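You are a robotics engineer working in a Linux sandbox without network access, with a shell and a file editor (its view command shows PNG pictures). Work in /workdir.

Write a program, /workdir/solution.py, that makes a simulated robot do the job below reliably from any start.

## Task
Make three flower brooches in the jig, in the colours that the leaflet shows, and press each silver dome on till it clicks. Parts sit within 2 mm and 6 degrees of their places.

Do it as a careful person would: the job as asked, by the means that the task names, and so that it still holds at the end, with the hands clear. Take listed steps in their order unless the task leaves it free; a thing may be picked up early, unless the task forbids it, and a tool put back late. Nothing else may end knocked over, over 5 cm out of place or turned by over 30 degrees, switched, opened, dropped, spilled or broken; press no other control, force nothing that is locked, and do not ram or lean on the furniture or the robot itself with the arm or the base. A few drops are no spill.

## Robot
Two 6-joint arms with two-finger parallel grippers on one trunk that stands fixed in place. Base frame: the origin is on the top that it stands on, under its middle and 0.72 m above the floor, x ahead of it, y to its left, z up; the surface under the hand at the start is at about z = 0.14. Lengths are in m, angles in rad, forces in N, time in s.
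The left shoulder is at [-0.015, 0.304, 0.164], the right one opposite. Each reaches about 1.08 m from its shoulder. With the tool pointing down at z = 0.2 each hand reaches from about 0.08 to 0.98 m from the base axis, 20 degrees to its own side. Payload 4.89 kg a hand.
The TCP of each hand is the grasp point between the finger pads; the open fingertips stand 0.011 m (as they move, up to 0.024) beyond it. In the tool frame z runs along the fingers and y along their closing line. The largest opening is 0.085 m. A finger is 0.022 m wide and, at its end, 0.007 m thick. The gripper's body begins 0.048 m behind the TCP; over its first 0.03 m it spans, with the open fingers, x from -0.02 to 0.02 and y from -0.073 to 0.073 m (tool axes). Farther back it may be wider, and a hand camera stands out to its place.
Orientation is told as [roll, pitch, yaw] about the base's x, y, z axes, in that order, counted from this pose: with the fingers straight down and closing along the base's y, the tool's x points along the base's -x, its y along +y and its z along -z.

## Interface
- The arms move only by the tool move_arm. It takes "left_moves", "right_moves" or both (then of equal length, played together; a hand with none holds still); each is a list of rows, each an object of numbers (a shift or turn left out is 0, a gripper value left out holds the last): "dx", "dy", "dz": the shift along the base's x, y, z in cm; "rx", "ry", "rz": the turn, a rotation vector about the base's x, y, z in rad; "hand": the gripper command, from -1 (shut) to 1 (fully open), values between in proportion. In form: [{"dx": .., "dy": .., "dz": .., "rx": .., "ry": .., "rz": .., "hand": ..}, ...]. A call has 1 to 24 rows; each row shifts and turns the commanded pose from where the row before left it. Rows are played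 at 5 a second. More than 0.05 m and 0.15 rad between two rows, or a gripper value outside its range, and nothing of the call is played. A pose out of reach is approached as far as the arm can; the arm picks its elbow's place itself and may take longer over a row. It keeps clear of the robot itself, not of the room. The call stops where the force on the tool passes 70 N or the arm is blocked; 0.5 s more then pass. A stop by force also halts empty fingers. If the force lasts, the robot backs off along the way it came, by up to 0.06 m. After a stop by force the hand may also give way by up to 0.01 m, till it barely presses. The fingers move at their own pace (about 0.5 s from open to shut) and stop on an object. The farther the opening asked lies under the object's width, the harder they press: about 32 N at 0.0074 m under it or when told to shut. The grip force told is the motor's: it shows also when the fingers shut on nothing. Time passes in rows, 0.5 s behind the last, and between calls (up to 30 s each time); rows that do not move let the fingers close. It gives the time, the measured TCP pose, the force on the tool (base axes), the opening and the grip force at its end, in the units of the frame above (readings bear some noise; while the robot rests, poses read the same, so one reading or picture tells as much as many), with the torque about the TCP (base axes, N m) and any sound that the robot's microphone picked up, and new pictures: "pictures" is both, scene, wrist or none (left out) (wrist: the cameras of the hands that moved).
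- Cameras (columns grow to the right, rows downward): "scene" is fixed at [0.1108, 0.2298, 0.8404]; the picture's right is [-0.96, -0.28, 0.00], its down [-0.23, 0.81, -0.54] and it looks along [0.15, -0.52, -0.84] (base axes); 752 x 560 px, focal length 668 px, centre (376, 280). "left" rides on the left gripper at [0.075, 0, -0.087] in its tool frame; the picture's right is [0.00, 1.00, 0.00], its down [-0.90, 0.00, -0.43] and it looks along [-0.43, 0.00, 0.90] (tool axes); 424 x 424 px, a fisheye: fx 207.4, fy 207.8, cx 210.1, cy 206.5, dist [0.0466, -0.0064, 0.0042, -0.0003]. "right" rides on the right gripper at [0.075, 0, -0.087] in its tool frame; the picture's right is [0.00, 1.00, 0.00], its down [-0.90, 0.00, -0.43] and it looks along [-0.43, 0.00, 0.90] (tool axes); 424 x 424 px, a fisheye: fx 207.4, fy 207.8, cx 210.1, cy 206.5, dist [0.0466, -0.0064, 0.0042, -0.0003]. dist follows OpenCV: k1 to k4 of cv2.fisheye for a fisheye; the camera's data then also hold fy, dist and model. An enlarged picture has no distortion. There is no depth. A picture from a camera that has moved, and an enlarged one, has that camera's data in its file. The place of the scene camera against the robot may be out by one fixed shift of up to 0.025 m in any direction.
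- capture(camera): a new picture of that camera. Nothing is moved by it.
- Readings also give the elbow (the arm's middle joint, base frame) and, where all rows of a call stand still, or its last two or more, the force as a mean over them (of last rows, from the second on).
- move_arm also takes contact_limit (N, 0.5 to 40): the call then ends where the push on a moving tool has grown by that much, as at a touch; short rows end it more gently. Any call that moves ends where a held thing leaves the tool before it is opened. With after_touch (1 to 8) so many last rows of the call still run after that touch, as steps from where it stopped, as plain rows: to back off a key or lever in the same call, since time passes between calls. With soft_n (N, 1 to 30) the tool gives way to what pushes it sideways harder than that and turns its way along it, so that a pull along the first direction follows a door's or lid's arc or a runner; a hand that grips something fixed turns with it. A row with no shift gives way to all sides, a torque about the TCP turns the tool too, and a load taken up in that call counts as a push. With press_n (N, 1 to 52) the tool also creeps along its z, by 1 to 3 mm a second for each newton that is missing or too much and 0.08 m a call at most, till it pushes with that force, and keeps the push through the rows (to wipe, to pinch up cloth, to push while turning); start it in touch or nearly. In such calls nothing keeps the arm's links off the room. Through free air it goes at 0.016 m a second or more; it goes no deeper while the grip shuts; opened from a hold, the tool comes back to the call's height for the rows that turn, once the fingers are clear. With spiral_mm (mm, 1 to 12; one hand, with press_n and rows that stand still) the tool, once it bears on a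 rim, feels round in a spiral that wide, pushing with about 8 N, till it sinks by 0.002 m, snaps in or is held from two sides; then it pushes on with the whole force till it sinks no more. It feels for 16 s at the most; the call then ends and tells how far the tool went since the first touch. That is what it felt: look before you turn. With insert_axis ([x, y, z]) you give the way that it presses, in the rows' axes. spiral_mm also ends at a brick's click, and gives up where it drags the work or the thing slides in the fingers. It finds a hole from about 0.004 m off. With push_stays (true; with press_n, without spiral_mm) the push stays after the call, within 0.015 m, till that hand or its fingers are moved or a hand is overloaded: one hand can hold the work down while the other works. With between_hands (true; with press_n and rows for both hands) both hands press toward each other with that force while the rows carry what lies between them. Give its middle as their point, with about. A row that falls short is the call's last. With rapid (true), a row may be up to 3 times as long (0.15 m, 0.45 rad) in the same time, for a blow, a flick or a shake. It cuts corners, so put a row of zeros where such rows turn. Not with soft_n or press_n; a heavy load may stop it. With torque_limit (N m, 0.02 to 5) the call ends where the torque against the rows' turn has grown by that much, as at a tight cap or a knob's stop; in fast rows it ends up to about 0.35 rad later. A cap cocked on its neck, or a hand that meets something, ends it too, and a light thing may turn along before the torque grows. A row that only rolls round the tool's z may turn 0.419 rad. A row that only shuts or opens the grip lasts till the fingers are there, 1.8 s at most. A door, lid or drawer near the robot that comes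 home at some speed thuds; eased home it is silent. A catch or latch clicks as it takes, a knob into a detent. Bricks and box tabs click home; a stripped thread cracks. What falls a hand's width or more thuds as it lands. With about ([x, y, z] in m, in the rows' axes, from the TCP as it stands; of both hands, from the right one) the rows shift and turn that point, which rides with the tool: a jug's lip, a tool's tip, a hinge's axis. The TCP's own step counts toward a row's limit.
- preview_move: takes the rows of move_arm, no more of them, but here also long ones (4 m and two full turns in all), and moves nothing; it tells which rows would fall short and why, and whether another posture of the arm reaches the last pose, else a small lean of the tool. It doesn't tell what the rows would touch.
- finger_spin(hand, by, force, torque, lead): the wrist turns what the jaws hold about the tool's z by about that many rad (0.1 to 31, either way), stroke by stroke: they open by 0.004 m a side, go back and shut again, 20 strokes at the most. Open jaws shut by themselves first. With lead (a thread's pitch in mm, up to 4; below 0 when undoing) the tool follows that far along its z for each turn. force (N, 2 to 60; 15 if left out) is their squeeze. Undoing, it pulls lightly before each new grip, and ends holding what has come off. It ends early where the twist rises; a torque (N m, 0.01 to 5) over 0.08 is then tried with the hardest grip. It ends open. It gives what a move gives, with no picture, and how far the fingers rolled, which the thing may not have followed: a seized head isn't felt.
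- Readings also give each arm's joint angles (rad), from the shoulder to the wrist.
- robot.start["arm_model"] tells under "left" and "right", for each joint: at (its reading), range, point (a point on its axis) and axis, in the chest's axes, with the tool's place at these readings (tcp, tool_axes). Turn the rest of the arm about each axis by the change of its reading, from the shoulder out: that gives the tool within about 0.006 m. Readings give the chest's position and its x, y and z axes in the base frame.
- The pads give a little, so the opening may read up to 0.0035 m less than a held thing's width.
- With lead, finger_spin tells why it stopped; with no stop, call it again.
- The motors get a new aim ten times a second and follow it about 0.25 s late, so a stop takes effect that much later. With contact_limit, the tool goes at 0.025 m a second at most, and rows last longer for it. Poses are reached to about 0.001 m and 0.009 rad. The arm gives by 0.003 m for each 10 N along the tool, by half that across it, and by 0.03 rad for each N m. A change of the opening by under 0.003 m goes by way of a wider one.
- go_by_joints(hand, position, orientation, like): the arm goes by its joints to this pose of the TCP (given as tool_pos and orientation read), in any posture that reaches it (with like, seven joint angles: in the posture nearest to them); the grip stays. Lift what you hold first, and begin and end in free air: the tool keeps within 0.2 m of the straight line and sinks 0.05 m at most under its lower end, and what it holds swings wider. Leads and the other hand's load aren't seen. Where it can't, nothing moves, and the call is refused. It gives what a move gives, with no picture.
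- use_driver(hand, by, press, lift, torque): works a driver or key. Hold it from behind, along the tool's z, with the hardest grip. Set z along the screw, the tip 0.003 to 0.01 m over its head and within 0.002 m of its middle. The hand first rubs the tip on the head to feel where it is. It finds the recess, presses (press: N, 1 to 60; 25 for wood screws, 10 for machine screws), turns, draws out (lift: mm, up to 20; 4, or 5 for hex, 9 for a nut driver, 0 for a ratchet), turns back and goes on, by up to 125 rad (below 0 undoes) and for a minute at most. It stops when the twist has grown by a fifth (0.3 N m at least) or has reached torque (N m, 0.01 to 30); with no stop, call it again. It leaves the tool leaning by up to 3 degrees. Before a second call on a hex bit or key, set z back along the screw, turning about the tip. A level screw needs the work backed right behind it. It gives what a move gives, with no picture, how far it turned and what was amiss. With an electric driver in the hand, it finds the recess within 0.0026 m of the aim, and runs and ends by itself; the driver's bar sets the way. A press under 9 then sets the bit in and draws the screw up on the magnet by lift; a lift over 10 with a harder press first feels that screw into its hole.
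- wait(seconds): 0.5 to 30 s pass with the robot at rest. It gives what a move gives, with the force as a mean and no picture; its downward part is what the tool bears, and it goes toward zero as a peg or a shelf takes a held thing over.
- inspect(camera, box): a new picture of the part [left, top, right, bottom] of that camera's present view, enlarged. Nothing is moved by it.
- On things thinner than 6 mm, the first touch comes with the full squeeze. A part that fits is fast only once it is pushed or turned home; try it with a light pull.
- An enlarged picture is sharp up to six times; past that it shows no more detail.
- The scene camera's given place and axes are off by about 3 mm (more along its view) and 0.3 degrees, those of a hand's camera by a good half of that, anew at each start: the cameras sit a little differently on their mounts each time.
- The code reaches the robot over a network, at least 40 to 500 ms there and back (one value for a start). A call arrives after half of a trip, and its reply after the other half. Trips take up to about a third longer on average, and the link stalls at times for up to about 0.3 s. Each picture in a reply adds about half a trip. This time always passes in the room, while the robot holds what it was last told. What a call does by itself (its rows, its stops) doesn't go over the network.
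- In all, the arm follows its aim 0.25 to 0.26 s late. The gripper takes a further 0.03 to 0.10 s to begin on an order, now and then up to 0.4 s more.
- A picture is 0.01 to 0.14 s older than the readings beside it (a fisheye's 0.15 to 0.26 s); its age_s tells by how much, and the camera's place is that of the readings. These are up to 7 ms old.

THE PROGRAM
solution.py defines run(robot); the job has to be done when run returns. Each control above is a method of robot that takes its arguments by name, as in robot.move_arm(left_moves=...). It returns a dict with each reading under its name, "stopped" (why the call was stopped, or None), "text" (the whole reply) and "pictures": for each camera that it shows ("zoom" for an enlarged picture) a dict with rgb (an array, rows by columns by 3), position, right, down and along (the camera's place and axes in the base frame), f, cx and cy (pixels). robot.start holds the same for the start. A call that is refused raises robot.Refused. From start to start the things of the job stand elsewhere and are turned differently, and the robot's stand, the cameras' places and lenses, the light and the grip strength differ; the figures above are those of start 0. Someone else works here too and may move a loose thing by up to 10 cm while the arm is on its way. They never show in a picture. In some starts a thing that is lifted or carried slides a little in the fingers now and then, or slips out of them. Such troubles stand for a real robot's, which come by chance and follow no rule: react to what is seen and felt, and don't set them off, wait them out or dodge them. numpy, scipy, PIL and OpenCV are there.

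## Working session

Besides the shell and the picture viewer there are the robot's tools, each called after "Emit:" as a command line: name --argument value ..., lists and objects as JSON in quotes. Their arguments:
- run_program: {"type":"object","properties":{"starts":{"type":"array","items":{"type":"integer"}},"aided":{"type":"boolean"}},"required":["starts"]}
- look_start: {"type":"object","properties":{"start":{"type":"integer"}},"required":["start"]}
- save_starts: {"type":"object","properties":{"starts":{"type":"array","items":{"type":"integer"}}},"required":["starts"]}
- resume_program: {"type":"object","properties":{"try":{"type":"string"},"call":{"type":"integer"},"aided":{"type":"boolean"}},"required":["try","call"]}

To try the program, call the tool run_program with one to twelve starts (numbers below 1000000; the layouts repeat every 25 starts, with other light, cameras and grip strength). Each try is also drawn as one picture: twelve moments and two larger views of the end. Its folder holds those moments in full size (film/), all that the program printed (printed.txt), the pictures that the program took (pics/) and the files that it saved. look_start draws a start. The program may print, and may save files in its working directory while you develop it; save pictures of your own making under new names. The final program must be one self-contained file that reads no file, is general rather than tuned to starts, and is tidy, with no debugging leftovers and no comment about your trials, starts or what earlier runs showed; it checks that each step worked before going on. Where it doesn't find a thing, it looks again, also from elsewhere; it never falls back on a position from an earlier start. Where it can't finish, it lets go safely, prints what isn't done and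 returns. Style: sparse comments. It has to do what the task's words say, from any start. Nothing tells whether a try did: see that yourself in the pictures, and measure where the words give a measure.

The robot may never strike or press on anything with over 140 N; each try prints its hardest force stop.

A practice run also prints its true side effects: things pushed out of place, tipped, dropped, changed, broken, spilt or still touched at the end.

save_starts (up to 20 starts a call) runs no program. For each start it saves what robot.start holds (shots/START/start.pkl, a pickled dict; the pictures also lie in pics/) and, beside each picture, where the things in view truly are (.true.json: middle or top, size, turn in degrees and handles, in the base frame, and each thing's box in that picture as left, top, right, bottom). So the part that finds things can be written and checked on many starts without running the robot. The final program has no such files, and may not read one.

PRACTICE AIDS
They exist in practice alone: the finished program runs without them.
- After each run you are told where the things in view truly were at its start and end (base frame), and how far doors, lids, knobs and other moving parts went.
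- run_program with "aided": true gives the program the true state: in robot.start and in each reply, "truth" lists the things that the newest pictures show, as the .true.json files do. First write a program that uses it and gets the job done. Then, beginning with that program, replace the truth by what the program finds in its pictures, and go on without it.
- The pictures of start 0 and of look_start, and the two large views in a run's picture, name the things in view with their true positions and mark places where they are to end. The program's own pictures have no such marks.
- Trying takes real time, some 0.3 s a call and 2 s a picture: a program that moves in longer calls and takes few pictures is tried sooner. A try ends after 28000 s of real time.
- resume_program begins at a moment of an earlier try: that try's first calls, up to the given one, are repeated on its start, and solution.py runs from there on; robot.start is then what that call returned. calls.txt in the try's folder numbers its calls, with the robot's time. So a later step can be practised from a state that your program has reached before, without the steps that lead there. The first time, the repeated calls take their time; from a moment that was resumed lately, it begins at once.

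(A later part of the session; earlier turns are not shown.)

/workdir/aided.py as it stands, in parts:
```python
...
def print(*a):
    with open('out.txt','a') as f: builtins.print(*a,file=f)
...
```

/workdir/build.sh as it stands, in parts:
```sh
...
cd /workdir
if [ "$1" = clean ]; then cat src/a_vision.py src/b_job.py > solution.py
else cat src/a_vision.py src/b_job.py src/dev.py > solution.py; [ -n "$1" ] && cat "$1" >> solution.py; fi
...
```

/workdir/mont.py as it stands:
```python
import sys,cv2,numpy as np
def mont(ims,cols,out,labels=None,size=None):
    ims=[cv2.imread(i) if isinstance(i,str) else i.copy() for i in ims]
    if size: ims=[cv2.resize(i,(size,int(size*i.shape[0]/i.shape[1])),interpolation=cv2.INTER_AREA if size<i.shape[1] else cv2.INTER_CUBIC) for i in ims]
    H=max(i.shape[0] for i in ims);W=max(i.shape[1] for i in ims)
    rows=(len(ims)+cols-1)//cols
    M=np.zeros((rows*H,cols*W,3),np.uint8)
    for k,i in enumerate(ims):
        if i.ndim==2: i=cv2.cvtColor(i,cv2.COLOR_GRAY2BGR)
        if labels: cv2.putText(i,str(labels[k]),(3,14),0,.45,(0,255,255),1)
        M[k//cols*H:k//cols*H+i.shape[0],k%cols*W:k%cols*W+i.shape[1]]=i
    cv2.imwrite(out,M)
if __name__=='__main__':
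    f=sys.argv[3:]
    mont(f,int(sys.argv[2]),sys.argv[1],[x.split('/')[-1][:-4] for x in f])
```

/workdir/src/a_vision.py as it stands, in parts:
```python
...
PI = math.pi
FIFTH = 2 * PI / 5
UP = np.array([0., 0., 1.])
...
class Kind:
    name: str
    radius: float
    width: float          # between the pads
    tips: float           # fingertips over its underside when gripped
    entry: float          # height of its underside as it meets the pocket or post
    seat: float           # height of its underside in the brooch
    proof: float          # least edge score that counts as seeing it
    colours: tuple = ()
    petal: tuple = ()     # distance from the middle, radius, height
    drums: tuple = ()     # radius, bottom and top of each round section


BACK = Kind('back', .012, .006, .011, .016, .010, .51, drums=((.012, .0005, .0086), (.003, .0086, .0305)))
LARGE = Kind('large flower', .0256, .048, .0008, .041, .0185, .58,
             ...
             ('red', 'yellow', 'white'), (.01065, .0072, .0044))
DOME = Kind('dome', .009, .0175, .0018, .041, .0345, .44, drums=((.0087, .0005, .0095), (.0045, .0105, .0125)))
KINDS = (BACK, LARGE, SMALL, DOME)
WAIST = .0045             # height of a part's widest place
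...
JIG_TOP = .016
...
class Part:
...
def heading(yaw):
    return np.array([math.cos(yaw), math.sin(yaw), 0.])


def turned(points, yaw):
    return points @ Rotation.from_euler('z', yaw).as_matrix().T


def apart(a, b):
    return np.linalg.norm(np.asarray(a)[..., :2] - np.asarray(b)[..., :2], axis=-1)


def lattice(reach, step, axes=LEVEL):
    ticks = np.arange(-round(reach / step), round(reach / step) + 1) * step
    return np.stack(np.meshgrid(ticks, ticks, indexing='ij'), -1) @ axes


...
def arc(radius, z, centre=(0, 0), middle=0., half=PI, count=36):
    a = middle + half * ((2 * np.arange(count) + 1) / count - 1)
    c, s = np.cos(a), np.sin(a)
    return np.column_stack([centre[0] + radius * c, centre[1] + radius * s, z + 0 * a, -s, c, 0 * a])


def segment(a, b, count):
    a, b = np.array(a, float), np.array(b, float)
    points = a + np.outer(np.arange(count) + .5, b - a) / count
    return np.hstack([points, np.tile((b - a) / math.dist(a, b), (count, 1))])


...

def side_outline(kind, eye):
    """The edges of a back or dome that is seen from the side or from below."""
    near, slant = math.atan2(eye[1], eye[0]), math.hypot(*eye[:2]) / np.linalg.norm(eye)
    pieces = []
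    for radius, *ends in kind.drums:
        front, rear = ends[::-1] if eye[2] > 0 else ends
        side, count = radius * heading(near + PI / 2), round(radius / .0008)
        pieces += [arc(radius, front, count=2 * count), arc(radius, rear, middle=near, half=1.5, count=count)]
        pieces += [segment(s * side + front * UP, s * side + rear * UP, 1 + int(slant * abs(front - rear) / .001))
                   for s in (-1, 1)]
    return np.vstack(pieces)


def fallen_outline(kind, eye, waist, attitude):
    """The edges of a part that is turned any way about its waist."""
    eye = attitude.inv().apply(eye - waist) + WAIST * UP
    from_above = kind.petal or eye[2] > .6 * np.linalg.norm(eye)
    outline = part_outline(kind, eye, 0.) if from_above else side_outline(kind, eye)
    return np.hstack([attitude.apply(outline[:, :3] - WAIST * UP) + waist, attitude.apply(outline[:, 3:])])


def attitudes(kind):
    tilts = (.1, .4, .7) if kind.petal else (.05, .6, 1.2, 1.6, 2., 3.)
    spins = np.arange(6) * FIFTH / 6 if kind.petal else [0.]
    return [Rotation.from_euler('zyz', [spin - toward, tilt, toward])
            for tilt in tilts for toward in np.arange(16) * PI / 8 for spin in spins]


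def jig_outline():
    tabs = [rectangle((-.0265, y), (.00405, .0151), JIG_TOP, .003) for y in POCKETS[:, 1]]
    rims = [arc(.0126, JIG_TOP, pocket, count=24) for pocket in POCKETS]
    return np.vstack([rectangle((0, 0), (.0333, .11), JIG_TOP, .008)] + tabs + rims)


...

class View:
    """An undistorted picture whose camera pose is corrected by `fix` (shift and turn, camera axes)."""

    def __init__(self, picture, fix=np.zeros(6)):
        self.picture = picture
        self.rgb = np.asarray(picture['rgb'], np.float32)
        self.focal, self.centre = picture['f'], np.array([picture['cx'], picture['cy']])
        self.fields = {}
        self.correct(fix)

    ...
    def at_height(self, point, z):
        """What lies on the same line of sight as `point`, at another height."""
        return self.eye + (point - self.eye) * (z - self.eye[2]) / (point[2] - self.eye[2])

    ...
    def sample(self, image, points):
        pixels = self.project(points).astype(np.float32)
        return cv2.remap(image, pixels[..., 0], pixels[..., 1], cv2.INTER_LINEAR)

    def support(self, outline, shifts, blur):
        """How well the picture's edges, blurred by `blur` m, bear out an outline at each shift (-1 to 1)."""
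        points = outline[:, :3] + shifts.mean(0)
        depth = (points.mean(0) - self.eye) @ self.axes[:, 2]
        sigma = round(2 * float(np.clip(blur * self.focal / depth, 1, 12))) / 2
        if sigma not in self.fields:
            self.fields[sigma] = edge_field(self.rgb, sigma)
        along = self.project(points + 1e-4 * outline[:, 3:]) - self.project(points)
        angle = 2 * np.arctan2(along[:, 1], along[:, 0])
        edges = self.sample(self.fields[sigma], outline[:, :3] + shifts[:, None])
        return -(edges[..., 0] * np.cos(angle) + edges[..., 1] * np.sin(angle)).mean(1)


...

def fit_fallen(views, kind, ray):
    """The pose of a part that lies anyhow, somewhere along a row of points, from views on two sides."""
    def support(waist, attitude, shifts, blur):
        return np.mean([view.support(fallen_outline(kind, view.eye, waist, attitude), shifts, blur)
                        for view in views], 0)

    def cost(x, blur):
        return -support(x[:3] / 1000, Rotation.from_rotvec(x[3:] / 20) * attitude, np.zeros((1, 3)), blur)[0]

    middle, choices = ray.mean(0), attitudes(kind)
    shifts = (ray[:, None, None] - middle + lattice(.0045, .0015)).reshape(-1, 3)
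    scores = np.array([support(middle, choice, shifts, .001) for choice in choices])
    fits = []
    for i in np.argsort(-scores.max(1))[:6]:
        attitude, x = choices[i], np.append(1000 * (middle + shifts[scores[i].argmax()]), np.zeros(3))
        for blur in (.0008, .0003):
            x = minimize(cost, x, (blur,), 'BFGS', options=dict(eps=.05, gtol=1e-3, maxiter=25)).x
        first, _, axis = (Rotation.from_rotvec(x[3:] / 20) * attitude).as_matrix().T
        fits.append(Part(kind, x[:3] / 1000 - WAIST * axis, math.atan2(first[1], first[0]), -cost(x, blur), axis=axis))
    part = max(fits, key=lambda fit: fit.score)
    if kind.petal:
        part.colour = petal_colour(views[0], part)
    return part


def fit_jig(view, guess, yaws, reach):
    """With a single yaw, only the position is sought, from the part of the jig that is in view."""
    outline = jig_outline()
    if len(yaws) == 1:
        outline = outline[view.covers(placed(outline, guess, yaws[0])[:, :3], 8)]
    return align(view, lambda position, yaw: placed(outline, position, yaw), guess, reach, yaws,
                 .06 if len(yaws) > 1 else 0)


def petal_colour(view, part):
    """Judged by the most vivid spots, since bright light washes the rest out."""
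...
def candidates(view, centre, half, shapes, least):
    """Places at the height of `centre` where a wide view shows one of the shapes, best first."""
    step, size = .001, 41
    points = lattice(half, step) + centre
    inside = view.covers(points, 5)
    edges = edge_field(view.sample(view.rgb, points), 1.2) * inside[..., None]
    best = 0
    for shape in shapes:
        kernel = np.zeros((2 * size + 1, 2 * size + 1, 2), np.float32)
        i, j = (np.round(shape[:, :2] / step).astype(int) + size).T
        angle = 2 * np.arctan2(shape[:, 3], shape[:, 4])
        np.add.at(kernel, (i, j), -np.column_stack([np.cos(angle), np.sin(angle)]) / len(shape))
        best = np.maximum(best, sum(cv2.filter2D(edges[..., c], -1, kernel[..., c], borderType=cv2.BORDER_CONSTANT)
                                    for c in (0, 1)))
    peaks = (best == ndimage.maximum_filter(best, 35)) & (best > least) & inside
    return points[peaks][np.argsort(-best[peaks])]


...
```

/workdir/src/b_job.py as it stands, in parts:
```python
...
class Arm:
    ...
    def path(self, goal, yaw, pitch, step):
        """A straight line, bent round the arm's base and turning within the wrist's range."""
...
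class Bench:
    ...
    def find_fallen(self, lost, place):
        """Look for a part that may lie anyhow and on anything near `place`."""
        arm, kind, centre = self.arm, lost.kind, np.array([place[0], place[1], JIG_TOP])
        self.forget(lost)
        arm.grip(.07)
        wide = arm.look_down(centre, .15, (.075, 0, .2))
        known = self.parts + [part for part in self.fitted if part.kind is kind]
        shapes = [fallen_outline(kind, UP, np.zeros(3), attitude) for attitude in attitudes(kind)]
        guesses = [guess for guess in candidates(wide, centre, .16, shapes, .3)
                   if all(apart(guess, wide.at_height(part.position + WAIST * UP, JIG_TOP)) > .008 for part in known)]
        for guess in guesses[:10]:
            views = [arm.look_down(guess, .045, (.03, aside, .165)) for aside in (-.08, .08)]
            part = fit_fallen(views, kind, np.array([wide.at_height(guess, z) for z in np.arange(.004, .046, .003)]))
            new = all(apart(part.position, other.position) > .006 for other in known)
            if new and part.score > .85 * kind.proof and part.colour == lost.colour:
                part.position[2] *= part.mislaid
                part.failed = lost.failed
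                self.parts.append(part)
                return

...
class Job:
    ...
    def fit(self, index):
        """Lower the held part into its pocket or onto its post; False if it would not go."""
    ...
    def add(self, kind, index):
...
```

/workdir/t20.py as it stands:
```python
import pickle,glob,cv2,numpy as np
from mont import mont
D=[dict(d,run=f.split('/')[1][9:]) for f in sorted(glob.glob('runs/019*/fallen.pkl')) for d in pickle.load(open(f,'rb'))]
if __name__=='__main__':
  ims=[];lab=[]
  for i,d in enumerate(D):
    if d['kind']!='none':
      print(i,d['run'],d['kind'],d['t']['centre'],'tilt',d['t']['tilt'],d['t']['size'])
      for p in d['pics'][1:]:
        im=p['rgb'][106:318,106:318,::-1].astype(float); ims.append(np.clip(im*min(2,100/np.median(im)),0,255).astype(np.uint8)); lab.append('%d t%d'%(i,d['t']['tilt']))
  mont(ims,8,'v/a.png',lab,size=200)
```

View /workdir/v/a.png

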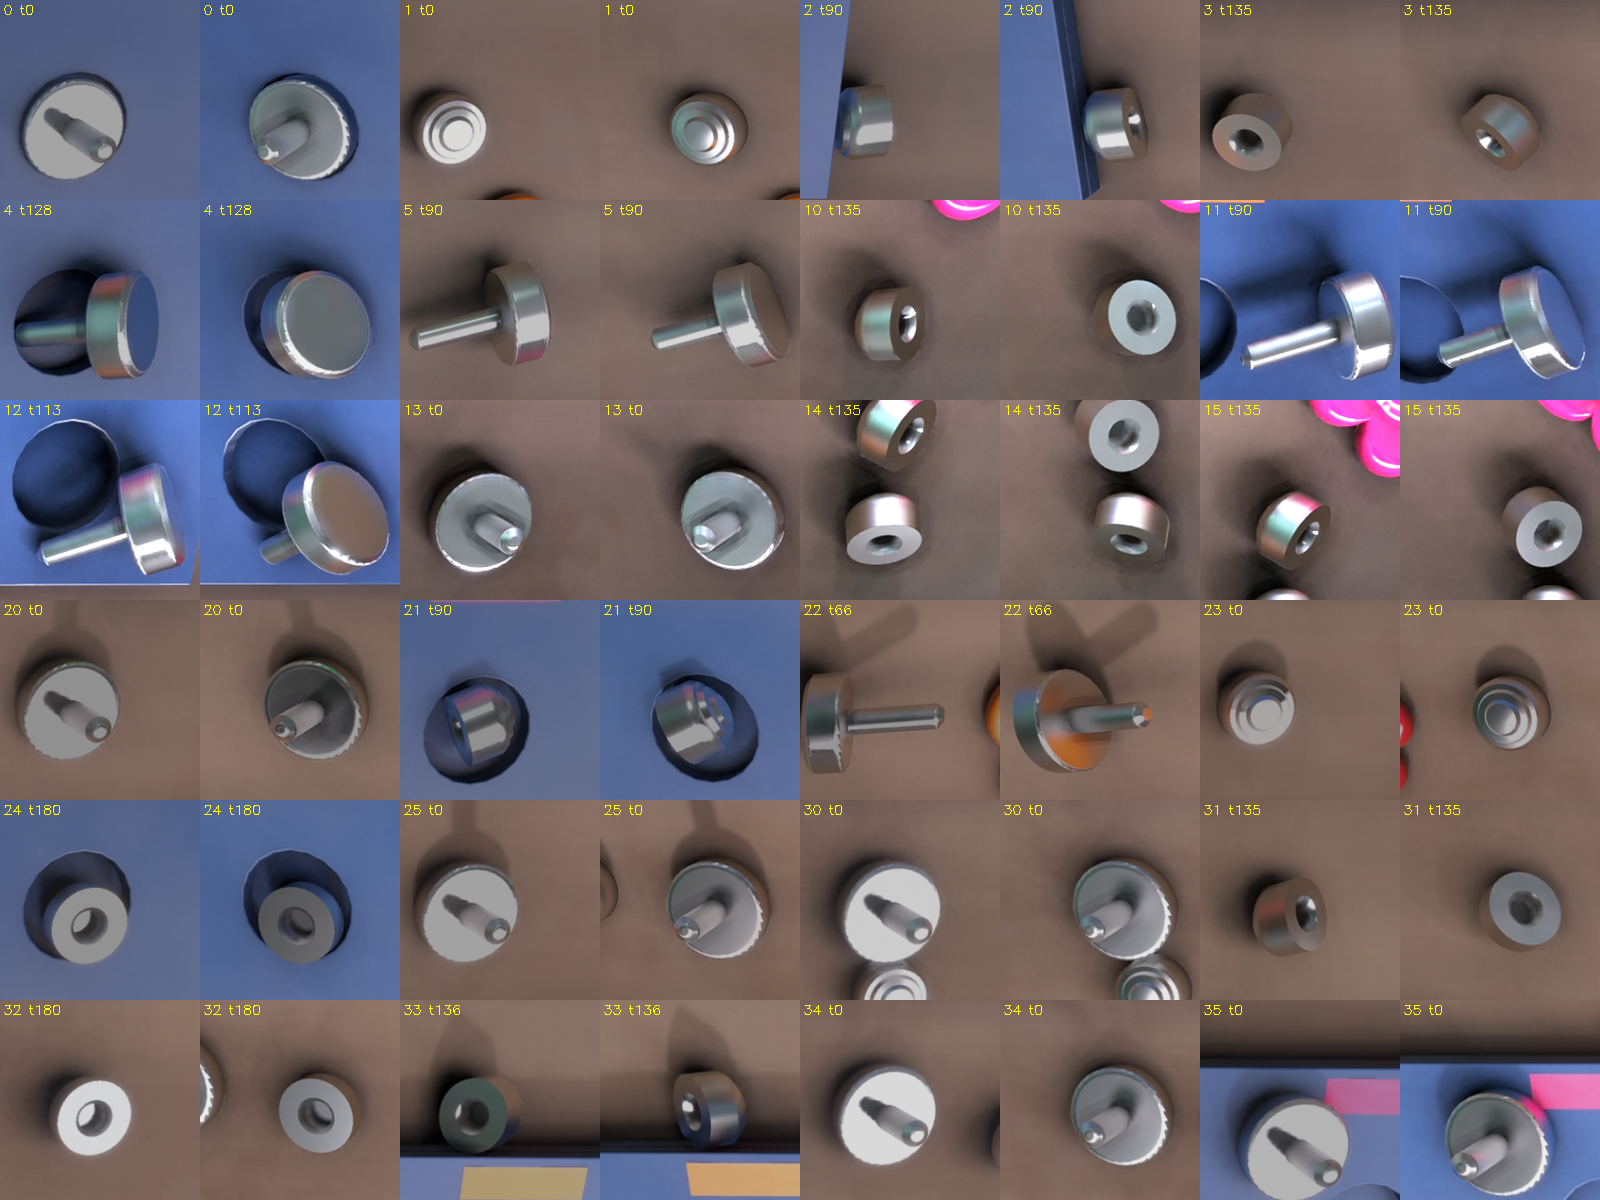

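```bash
cd /workdir && python - <<'E'
def sub(s,a,b):
    assert s.count(a)==1,(s.count(a),a)
    return s.replace(a,b)
p='src/a_vision.py'; s=open(p).read()
s=sub(s,"    drums: tuple = ()     # radius, bottom and top of each round section\n","")
s=sub(s,", drums=((.012, .0005, .0086), (.003, .0086, .0305))","")
s=sub(s,", drums=((.0087, .0005, .0095), (.0045, .0105, .0125))","")
old=s[s.index("def side_outline"):s.index("def fallen_outline")]
s=sub(s,old,'''def side_outline(kind, eye):
    """The edges of a back or dome that is seen from the side or from below."""
    near, below = math.atan2(eye[1], eye[0]), -eye[2] / np.linalg.norm(eye)
    slant = math.sqrt(1 - below ** 2) + 1e-6

    def flanks(radius, low, high):
        side, count = radius * heading(near + PI / 2), round(slant * (high - low) / .001)
        return [segment(s * side + low * UP, s * side + high * UP, count) for s in (-1, 1) if count > 0]

    radius, low, high = (.0119, .0004, .0084) if kind is BACK else (.0089, 0., .0092)
    front, rear = (low, high) if below > 0 else (high, low)
    pieces = [arc(radius, front, count=40), arc(radius, rear, middle=near, half=1.5, count=20)]
    pieces += flanks(radius, low, high)
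    if kind is BACK:
        pieces += flanks(.003, high + radius * max(0, below) / slant, .03)
    elif below > .15:
        pieces += [arc(.004, 0., count=24)]
    else:
        pieces += [arc(r, z, middle=near, half=1.5, count=10) for r, z in ((.0066, .0104), (.0035, .0129))]
    return np.vstack(pieces)


''')
s=sub(s,"    tilts = (.1, .4, .7) if kind.petal else (.05, .6, 1.2, 1.6, 2., 3.)\n","    tilts = (.1, .4, .7) if kind.petal else (.05, .5, 1.1, 1.6, 2.) + (2.4, 3.1) * (kind is DOME)\n")
open(p,'w').write(s)
E
cat > t21.py <<'E'
import sys,time; sys.path.insert(0,'/tmp'); from sol import *
from t20 import D
from multiprocessing import Pool
def one(i):
    d=D[i]; wide,*views=[View(p,d['fix']) for p in d['pics']]; guess=wide.at_height(d['truth'],JIG_TOP)
    ray=np.array([wide.at_height(guess,z) for z in np.arange(.004,.046,.003)]); out='%2d %s'%(i,d['kind'])
    for kind in (BACK,DOME):
        t=time.time(); p=fit_fallen(views,kind,ray); mid=p.position+p.axis*(.0158 if kind is BACK else .0064)
        out+=' | %s s%.2f tilt %3.0f'%(kind.name,p.score,math.degrees(math.acos(min(1,p.axis[2]))))
        if kind.name==d['kind']:
            sh=[fallen_outline(kind,UP,np.zeros(3),a) for a in attitudes(kind)]
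            C=candidates(wide,d['centre'],.16,sh,.3); C=np.array([c for c in C if all(apart(c,wide.at_height(k+WAIST*UP,JIG_TOP))>.008 for k in d['known'])]); dd=apart(C,wide.at_height(p.position+WAIST*p.axis,JIG_TOP))
            out+=' TRUE %3d err %s rank %d/%d d%.0f'%(d['t']['tilt'],np.round(1000*(mid-d['truth'])).astype(int),dd.argmin(),len(C),1000*dd.min())
    return out
if __name__=='__main__':
    cv2.setNumThreads(1)
    for o in Pool(2).map(one,range(len(D))): print(o)
E
cat src/a_vision.py src/b_job.py > /tmp/sol.py; time OMP_NUM_THREADS=1 python t21.py
```

```text
 0 back | back s0.71 tilt   0 TRUE   0 err [-1  0 -3] rank 0/12 d1 | dome s0.31 tilt 141
 1 dome | back s0.23 tilt  28 | dome s0.54 tilt 173 TRUE   0 err [-1  0 -3] rank 4/28 d0
 2 dome | back s0.18 tilt  67 | dome s0.31 tilt   4 TRUE  90 err [-1  2 -1] rank 3/15 d1
 3 dome | back s0.27 tilt   8 | dome s0.63 tilt 136 TRUE 135 err [-1 -1 -2] rank 10/21 d2
 4 back | back s0.66 tilt 130 TRUE 128 err [-2 -1 -4] rank 9/19 d0 | dome s0.33 tilt  55
 5 back | back s0.24 tilt 117 TRUE  90 err [  2  -4 -13] rank 5/20 d6 | dome s0.37 tilt 106
 6 none | back s0.33 tilt  31 | dome s0.44 tilt 169
 7 none | back s0.73 tilt   0 | dome s0.27 tilt 176
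 8 none | back s0.30 tilt  26 | dome s0.31 tilt  55
 9 none | back s0.37 tilt  10 | dome s0.36 tilt 177
10 dome | back s0.28 tilt  24 | dome s0.66 tilt 136 TRUE 135 err [1 0 0] rank 11/22 d1
11 back | back s0.27 tilt 108 TRUE  90 err [ 3 -5 -4] rank 3/17 d6 | dome s0.37 tilt  74
12 back | back s0.51 tilt 107 TRUE 113 err [ 2 -1 -1] rank 0/14 d1 | dome s0.28 tilt  66
13 back | back s0.65 tilt   1 TRUE   0 err [ 2  0 -2] rank 0/21 d2 | dome s0.39 tilt 169
14 dome | back s0.29 tilt   4 | dome s0.61 tilt 135 TRUE 135 err [1 0 0] rank 2/27 d0
15 dome | back s0.27 tilt   4 | dome s0.60 tilt 137 TRUE 135 err [ 2  1 -1] rank 14/29 d9
16 none | back s0.26 tilt  28 | dome s0.36 tilt 174
17 none | back s0.34 tilt  29 | dome s0.34 tilt 166
18 none | back s0.24 tilt  92 | dome s0.60 tilt  99
19 none | back s0.41 tilt  81 | dome s0.58 tilt 101
20 back | back s0.65 tilt   0 TRUE   0 err [ 0 -1  0] rank 2/20 d0 | dome s0.27 tilt 115
21 dome | back s0.41 tilt   8 | dome s0.37 tilt 150 TRUE  90 err [ 5  1 -5] rank 3/21 d3
22 back | back s0.24 tilt  94 TRUE  66 err [-3 -3 13] rank 22/26 d11 | dome s0.41 tilt 102
23 dome | back s0.29 tilt   4 | dome s0.51 tilt 165 TRUE   0 err [ 1  0 -6] rank 6/27 d4
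24 dome | back s0.34 tilt   5 | dome s0.77 tilt 175 TRUE 180 err [ 1 -1  0] rank 0/19 d1
25 back | back s0.67 tilt   0 TRUE   0 err [ 0  0 -3] rank 0/21 d1 | dome s0.34 tilt 170
26 none | back s0.30 tilt   8 | dome s0.46 tilt 140
27 none | back s0.42 tilt  11 | dome s0.38 tilt 176
28 none | back s0.41 tilt   6 | dome s0.37 tilt 149
29 none | back s0.32 tilt  86 | dome s0.63 tilt  99
30 back | back s0.63 tilt   0 TRUE   0 err [ 1  0 -1] rank 0/22 d0 | dome s0.27 tilt 172
31 dome | back s0.31 tilt  25 | dome s0.67 tilt 136 TRUE 135 err [2 1 0] rank 1/32 d2
32 dome | back s0.30 tilt   2 | dome s0.76 tilt 175 TRUE 180 err [2 0 0] rank 1/28 d1
33 dome | back s0.36 tilt 147 | dome s0.60 tilt 137 TRUE 136 err [2 0 0] rank 4/20 d20
34 back | back s0.58 tilt   0 TRUE   0 err [ 2  0 -1] rank 0/19 d3 | dome s0.28 tilt 137
35 back | back s0.62 tilt   1 TRUE   0 err [1 0 0] rank 2/27 d0 | dome s0.43 tilt  98
36 none | back s0.25 tilt   4 | dome s0.50 tilt   6
37 none | back s0.40 tilt  23 | dome s0.38 tilt 173
38 none | back s0.35 tilt   6 | dome s0.38 tilt 144
39 none | back s0.40 tilt   9 | dome s0.36 tilt 137
real	1m58.535s
user	3m54.052s
sys	0m0.348s
```

```bash
cd /workdir && python - <<'E'
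def sub(s,a,b):
    assert s.count(a)==1,(s.count(a),a)
    return s.replace(a,b)
p='src/a_vision.py'; s=open(p).read()
s=sub(s,'''class View:
''','''def normals(tangents, balanced):
    """What an edge field holds along these tangents; balanced, they do not answer to mere stripes."""
    angle = 2 * np.arctan2(tangents[:, 1], tangents[:, 0])
    vectors = -np.column_stack([np.cos(angle), np.sin(angle)])
    return (vectors - balanced * vectors.mean(0)) / len(vectors)


class View:
''')
s=sub(s,"def support(self, outline, shifts, blur):","def support(self, outline, shifts, blur, balanced=False):")
s=sub(s,'''        angle = 2 * np.arctan2(along[:, 1], along[:, 0])
        edges = self.sample(self.fields[sigma], outline[:, :3] + shifts[:, None])
        return -(edges[..., 0] * np.cos(angle) + edges[..., 1] * np.sin(angle)).mean(1)
''','''        edges = self.sample(self.fields[sigma], outline[:, :3] + shifts[:, None])
        return np.einsum('spc,pc->s', edges, normals(along, balanced))
''')
s=sub(s,'''        angle = 2 * np.arctan2(shape[:, 3], shape[:, 4])
        np.add.at(kernel, (i, j), -np.column_stack([np.cos(angle), np.sin(angle)]) / len(shape))
''','''        np.add.at(kernel, (i, j), normals(shape[:, [4, 3]], True))
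''')
old=s[s.index("def attitudes"):s.index("def jig_outline")]
s=sub(s,old,'''def attitudes(kind):
    """For each tilt at which a part may lie, a coarse choice of ways to be turned."""
    tilts = (.1, .3, .55, .8) if kind.petal else (.01, .5, 1.1, 1.6, 2.) + (2.4, 3.1) * (kind is DOME)
    spins = np.arange(6) * FIFTH / 6 if kind.petal else [0.]
    return [[Rotation.from_euler('zyz', [spin - toward, tilt, toward])
             for toward in np.linspace(-PI, PI, round(1 + 20 * math.sin(tilt)), endpoint=False) for spin in spins]
            for tilt in tilts]


''')
old=s[s.index("def fit_fallen"):s.index("def fit_jig")]
s=sub(s,old,'''def fit_fallen(views, kind, ray):
    """The pose of a part that lies anyhow, somewhere along a row of points, from views on two sides."""
    def support(waist, attitude, shifts, blur):
        return np.mean([view.support(fallen_outline(kind, view.eye, waist, attitude), shifts, blur, True)
                        for view in views], 0)

    def cost(x, blur):
        return -support(x[:3] / 1000, Rotation.from_rotvec(x[3:] / 20) * attitude, np.zeros((1, 3)), blur)[0]

    middle, fits = ray.mean(0), []
    shifts = (ray[:, None, None] - middle + lattice(.0045, .0015)).reshape(-1, 3)
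    for choices in attitudes(kind):
        scores = np.array([support(middle, choice, shifts, .0007) for choice in choices])
        i, j = np.unravel_index(scores.argmax(), scores.shape)
        attitude, x = choices[i], np.append(1000 * (middle + shifts[j]), np.zeros(3))
        for blur in (.0007, .0003):
            x = minimize(cost, x, (blur,), 'BFGS', options=dict(eps=.05, gtol=1e-3, maxiter=25)).x
        first, _, axis = (Rotation.from_rotvec(x[3:] / 20) * attitude).as_matrix().T
        # The underside of a dome is a plain ring, which other things pass for too easily.
        score = -cost(x, blur) - .1 * (kind is DOME and axis[2] < -.5)
        fits.append(Part(kind, x[:3] / 1000 - WAIST * axis, math.atan2(first[1], first[0]), score, axis=axis))
    part = max(fits, key=lambda fit: fit.score)
    if kind.petal:
        part.colour = petal_colour(views[0], part)
    return part


''')
open(p,'w').write(s)
p='src/b_job.py'; s=open(p).read()
s=sub(s,"for attitude in attitudes(kind)]","for row in attitudes(kind) for attitude in row]")
open(p,'w').write(s)
E
cat > t21.py <<'E'
import sys,time; sys.path.insert(0,'/tmp'); from sol import *
from t20 import D
from multiprocessing import Pool
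def one(i):
    d=D[i]; wide,*views=[View(p,d['fix']) for p in d['pics']]; out='%2d %s'%(i,d['kind'])
    for kind in (BACK,DOME):
        guess=wide.at_height(d['truth'],JIG_TOP); ex=''
        if kind.name==d['kind']:
            sh=[fallen_outline(kind,UP,np.zeros(3),a) for r in attitudes(kind) for a in r]
            C=candidates(wide,d['centre'],.16,sh,.25); C=np.array([c for c in C if all(apart(c,wide.at_height(k+WAIST*UP,JIG_TOP))>.008 for k in d['known'])]); dd=apart(C,guess)
            guess=C[dd.argmin()]; ex='rank %d/%d d%.0f'%(dd.argmin(),len(C),1000*dd.min())
        elif d['kind']!='none': continue
        ray=np.array([wide.at_height(guess,z) for z in np.arange(.004,.046,.003)])
        t=time.time(); p=fit_fallen(views,kind,ray); mid=p.position+p.axis*(.0158 if kind is BACK else .0064)
        out+=' | %s s%.2f tilt %3.0f'%(kind.name,p.score,math.degrees(math.acos(min(1,p.axis[2]))))
        if ex: out+=' TRUE %3d err %s '%(d['t']['tilt'],np.round(1000*(mid-d['truth'])).astype(int))+ex
    return out
if __name__=='__main__':
    cv2.setNumThreads(1)
    for o in sorted(Pool(2).map(one,range(len(D))),key=lambda o:o[3:7]): print(o)
E
cat src/a_vision.py src/b_job.py > /tmp/sol.py; time OMP_NUM_THREADS=1 python t21.py
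```

```text
 0 back | back s0.70 tilt   0 TRUE   0 err [-1  0 -3] rank 1/14 d1
 4 back | back s0.48 tilt 122 TRUE 128 err [-1 -2 -3] rank 8/21 d9
 5 back | back s0.56 tilt  92 TRUE  90 err [-1 -1 -2] rank 2/24 d13
11 back | back s0.59 tilt  91 TRUE  90 err [ 1 -1 -1] rank 3/21 d11
12 back | back s0.62 tilt 115 TRUE 113 err [ 1  0 -1] rank 0/14 d9
13 back | back s0.65 tilt   1 TRUE   0 err [ 2  0 -2] rank 1/23 d1
20 back | back s0.65 tilt   0 TRUE   0 err [ 0 -1  0] rank 2/18 d5
22 back | back s0.56 tilt  66 TRUE  66 err [ 0 -1  1] rank 16/25 d17
25 back | back s0.67 tilt   0 TRUE   0 err [ 0  0 -3] rank 0/24 d4
30 back | back s0.62 tilt   0 TRUE   0 err [ 1  0 -1] rank 0/32 d2
34 back | back s0.58 tilt   1 TRUE   0 err [ 2  0 -1] rank 0/23 d2
35 back | back s0.62 tilt   0 TRUE   0 err [1 0 0] rank 3/32 d5
 1 dome | dome s0.71 tilt   1 TRUE   0 err [-1 -1 -1] rank 1/12 d1
 2 dome | dome s0.43 tilt  90 TRUE  90 err [-2  3 -2] rank 0/9 d4
 3 dome | dome s0.53 tilt 136 TRUE 135 err [-1 -1 -2] rank 4/13 d4
10 dome | dome s0.55 tilt 137 TRUE 135 err [1 0 0] rank 4/19 d3
14 dome | dome s0.50 tilt 136 TRUE 135 err [1 0 0] rank 0/20 d2
15 dome | dome s0.31 tilt 119 TRUE 135 err [-1  0 -1] rank 3/21 d5
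21 dome | dome s0.34 tilt   1 TRUE  90 err [ 1 -2  5] rank 0/13 d7
23 dome | dome s0.60 tilt   0 TRUE   0 err [ 1 -2 -3] rank 3/20 d4
24 dome | dome s0.66 tilt 175 TRUE 180 err [ 1 -1  0] rank 0/17 d2
31 dome | dome s0.56 tilt 137 TRUE 135 err [2 1 0] rank 0/20 d3
32 dome | dome s0.65 tilt 175 TRUE 180 err [1 0 1] rank 1/16 d1
33 dome | dome s0.49 tilt 139 TRUE 136 err [2 0 0] rank 10/19 d6
 6 none | back s0.32 tilt  28 | dome s0.38 tilt   2
 7 none | back s0.72 tilt   0 | dome s0.24 tilt  66
 8 none | back s0.29 tilt  29 | dome s0.26 tilt  92
 9 none | back s0.37 tilt  26 | dome s0.29 tilt  27
16 none | back s0.30 tilt  30 | dome s0.34 tilt 116
17 none | back s0.31 tilt  29 | dome s0.32 tilt 115
18 none | back s0.26 tilt  91 | dome s0.25 tilt  90
19 none | back s0.26 tilt  93 | dome s0.23 tilt  93
26 none | back s0.27 tilt 114 | dome s0.51 tilt  31
27 none | back s0.69 tilt 156 | dome s0.29 tilt  27
28 none | back s0.60 tilt 143 | dome s0.35 tilt   1
29 none | back s0.41 tilt  78 | dome s0.28 tilt  93
36 none | back s0.30 tilt  29 | dome s0.50 tilt   5
37 none | back s0.69 tilt 156 | dome s0.28 tilt 155
38 none | back s0.36 tilt   9 | dome s0.29 tilt  63
39 none | back s0.37 tilt 121 | dome s0.28 tilt  33
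real	1m26.507s
user	2m38.118s
sys	0m0.321s
```

```bash
cd /workdir && grep -h "fit sits.* back " runs/012_start2/out.txt | cut -c1-120; python - <<'E'
import glob,re,numpy as np
J=[];B=[]
for f in glob.glob('runs/01[5-8]*/out.txt'):
    L=open(f).read().split('\n')
    for a,b in zip(L,L[1:]):
        if ' jig [' in a and 'fit sits' in b and '018_start2/' not in f: J.append(float(a.split()[-1][1:]))
        if 'fit sits' in b and ' back ' in b: B.append(float(re.search(r' s(0\.\d+)',b)[1]))
print('jig',len(J),np.sort(J)[:15]); print('back',len(B),np.histogram(B,np.arange(.2,.82,.02)))
E
grep " jig \[" runs/018_start2/out.txt | awk '$1>1400{print $1,$4,$5,$6}' | tr '\n' ';' | cut -c1-900; grep -v "  id \|preview" runs/018_start2/out.txt | awk '$1>330 && $1<520' | grep -v "fallen #.*s0.[0-3]" | cut -c1-140 | head -50
```

```text
 108.5 c96   fit sits #60 back  s0.45 at [332.9, -429.3, 10.0] d [0.3, 0.6, 0.0] 
 158.3 c137   fit sits #67 back  s0.71 at [332.0, -355.1, 10.0] d [-0.9, -0.4, 0.0] 
 187.2 c161   fit sits #71 back  s0.70 at [332.0, -280.0, 10.0] d [-0.7, -0.4, 0.0] 
jig 349 [0.37 0.54 0.55 0.55 0.55 0.55 0.55 0.56 0.56 0.56 0.56 0.57 0.57 0.57
 0.57]
back 84 (array([ 0,  0,  0,  0,  0,  0,  1,  2,  5,  3,  2,  0,  0,  0,  0,  0,  0,
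        0,  0,  0,  1,  2,  1,  2,  6, 21, 16, 16,  5,  0]), array([0.2 , 0.22, 0.24, 0.26, 0.28, 0.3 , 0.32, 0.34, 0.36, 0.38, 0.4 ,
       0.42, 0.44, 0.46, 0.48, 0.5 , 0.52, 0.54, 0.56, 0.58, 0.6 , 0.62,
       0.64, 0.66, 0.68, 0.7 , 0.72, 0.74, 0.76, 0.78, 0.8 ]))
1411.8 [-0.3, 0.4] s0.66;
 330.7 c250   jig [-0.1, 0.2] s0.80
 330.7 c250   fit sits #75 back  s0.70 at [332.2, -354.5, 10.0] d [-0.6, 0.4, 0.0] 
 330.7 c250 > add ===== back 2
 330.7 c250 > pick_up ('back', '', [161.7, -137.3, 0.0], 'd0.301')
 335.5 c254   fit pick_up #76 back  s0.63 at [164.8, -135.7, 0.0] d [3.1, 1.6, 0.0] 
 335.5 c254 > seize (70, 0, [164.8, -135.7, 35.1], 'crowd 0.00')
 342.7 c259   fit seize #77 back  s0.45 at [162.9, -135.7, 0.0] d [-1.9, 0.0, 0.0] 
 342.7 c259 < seize (True, [164.3, -135.8, 35.1], 0.0062, [-0.2, 0.0, 35.1])
 345.3 c260 > fit 
 349.2 c262   DROP mode 4 [305.8, -245.3, 91.3] #78
 350.6 c264 < fit LOST [305.8, -245.3, 91.3]
 351.8 c265 > find_fallen ('back', '', [305.8, -245.3])
 360.4 c273   fallen #80 back  s0.45 [332.5, -278.9, 18.5] tilt 172 toward -67
 360.4 c273 < find_fallen 10
 360.4 c273 > pick_up ('back', '', [332.5, -278.9, 18.5], 'd0.307')
 374.1 c277 > seize (97, 0, [332.8, -279.5, 30.9], 'crowd 1.89')
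 376.5 c279     ! _play2 [334.1, -280.3, 38.7] [0.2, 0.0, 0.4] 0.04 []
 378.9 c279 < seize (False, [334.1, -280.3, 38.7], 0.04, '')
 381.1 c280 > find_fallen ('back', '', [332.5, -278.9])
 390.3 c287   fallen #83 back  s0.46 [332.7, -280.9, 19.2] tilt 169 toward 62
 390.3 c287 < find_fallen 10
 390.3 c287 < pick_up FAIL
 390.3 c287 > pick_up ('back', '', [332.7, -280.9, 19.2], 'd0.306')
 404.9 c292 > seize (47, 52, [340.9, -271.7, 31.1], 'crowd 1.50')
 410.5 c295     ! _play2 [345.2, -266.0, 38.5] [0.2, 0.6, 1.1] 0.0403 []
 414.4 c297 < seize (False, [346.1, -265.7, 39.4], 0.0405, '')
 416.6 c298 > find_fallen ('back', '', [332.7, -280.9])
 425.0 c305   fallen #86 back  s0.48 [332.6, -280.8, 18.5] tilt 169 toward 64
 425.0 c305 < find_fallen 10
 425.0 c305 < pick_up FAIL
 425.0 c305 > pick_up ('back', '', [332.6, -280.8, 18.5], 'd0.306')
 438.6 c309 > seize (67, 45, [336.5, -271.7, 31.7], 'crowd 1.51')
 443.8 c312     ! _play2 [338.0, -265.2, 39.7] [0.1, 0.3, 1.8] 0.0404 []
 447.8 c314 < seize (False, [338.6, -264.5, 40.8], 0.0404, '')
 449.8 c315 > find_fallen ('back', '', [332.6, -280.8])
 458.4 c322   fallen #89 back  s0.46 [332.0, -279.4, 17.2] tilt 170 toward -22
 458.4 c322 < find_fallen 10
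 458.4 c322 < pick_up FAIL
 458.4 c322 > pick_up ('back', '', [332.0, -279.4, 17.2], 'd0.306')
 472.6 c326 > seize (7, 45, [341.7, -278.5, 30.4], 'crowd 1.50')
 477.7 c329     ! _play2 [348.1, -278.4, 39.6] [-0.5, 0.0, 0.8] 0.0405 []
 481.8 c331 < seize (False, [349.3, -278.5, 40.9], 0.0401, '')
 483.8 c332 > find_fallen ('back', '', [332.0, -279.4])
 491.7 c339   fallen #92 back  s0.46 [332.5, -280.8, 17.6] tilt 171 toward 62
 491.7 c339 < find_fallen 10
 491.7 c339 < pick_up FAIL
 491.7 c339 > pick_up ('back', '', [332.5, -280.8, 17.6], 'd0.306')
 504.9 c343 > seize (47, 35, [336.5, -276.2, 32.0], 'crowd 1.51')
 507.7 c345     ! _play2 [341.5, -271.1, 40.9] [0.8, -0.3, 0.1] 0.0402 []
 510.1 c345 < seize (False, [341.5, -271.1, 40.9], 0.0402, '')
```

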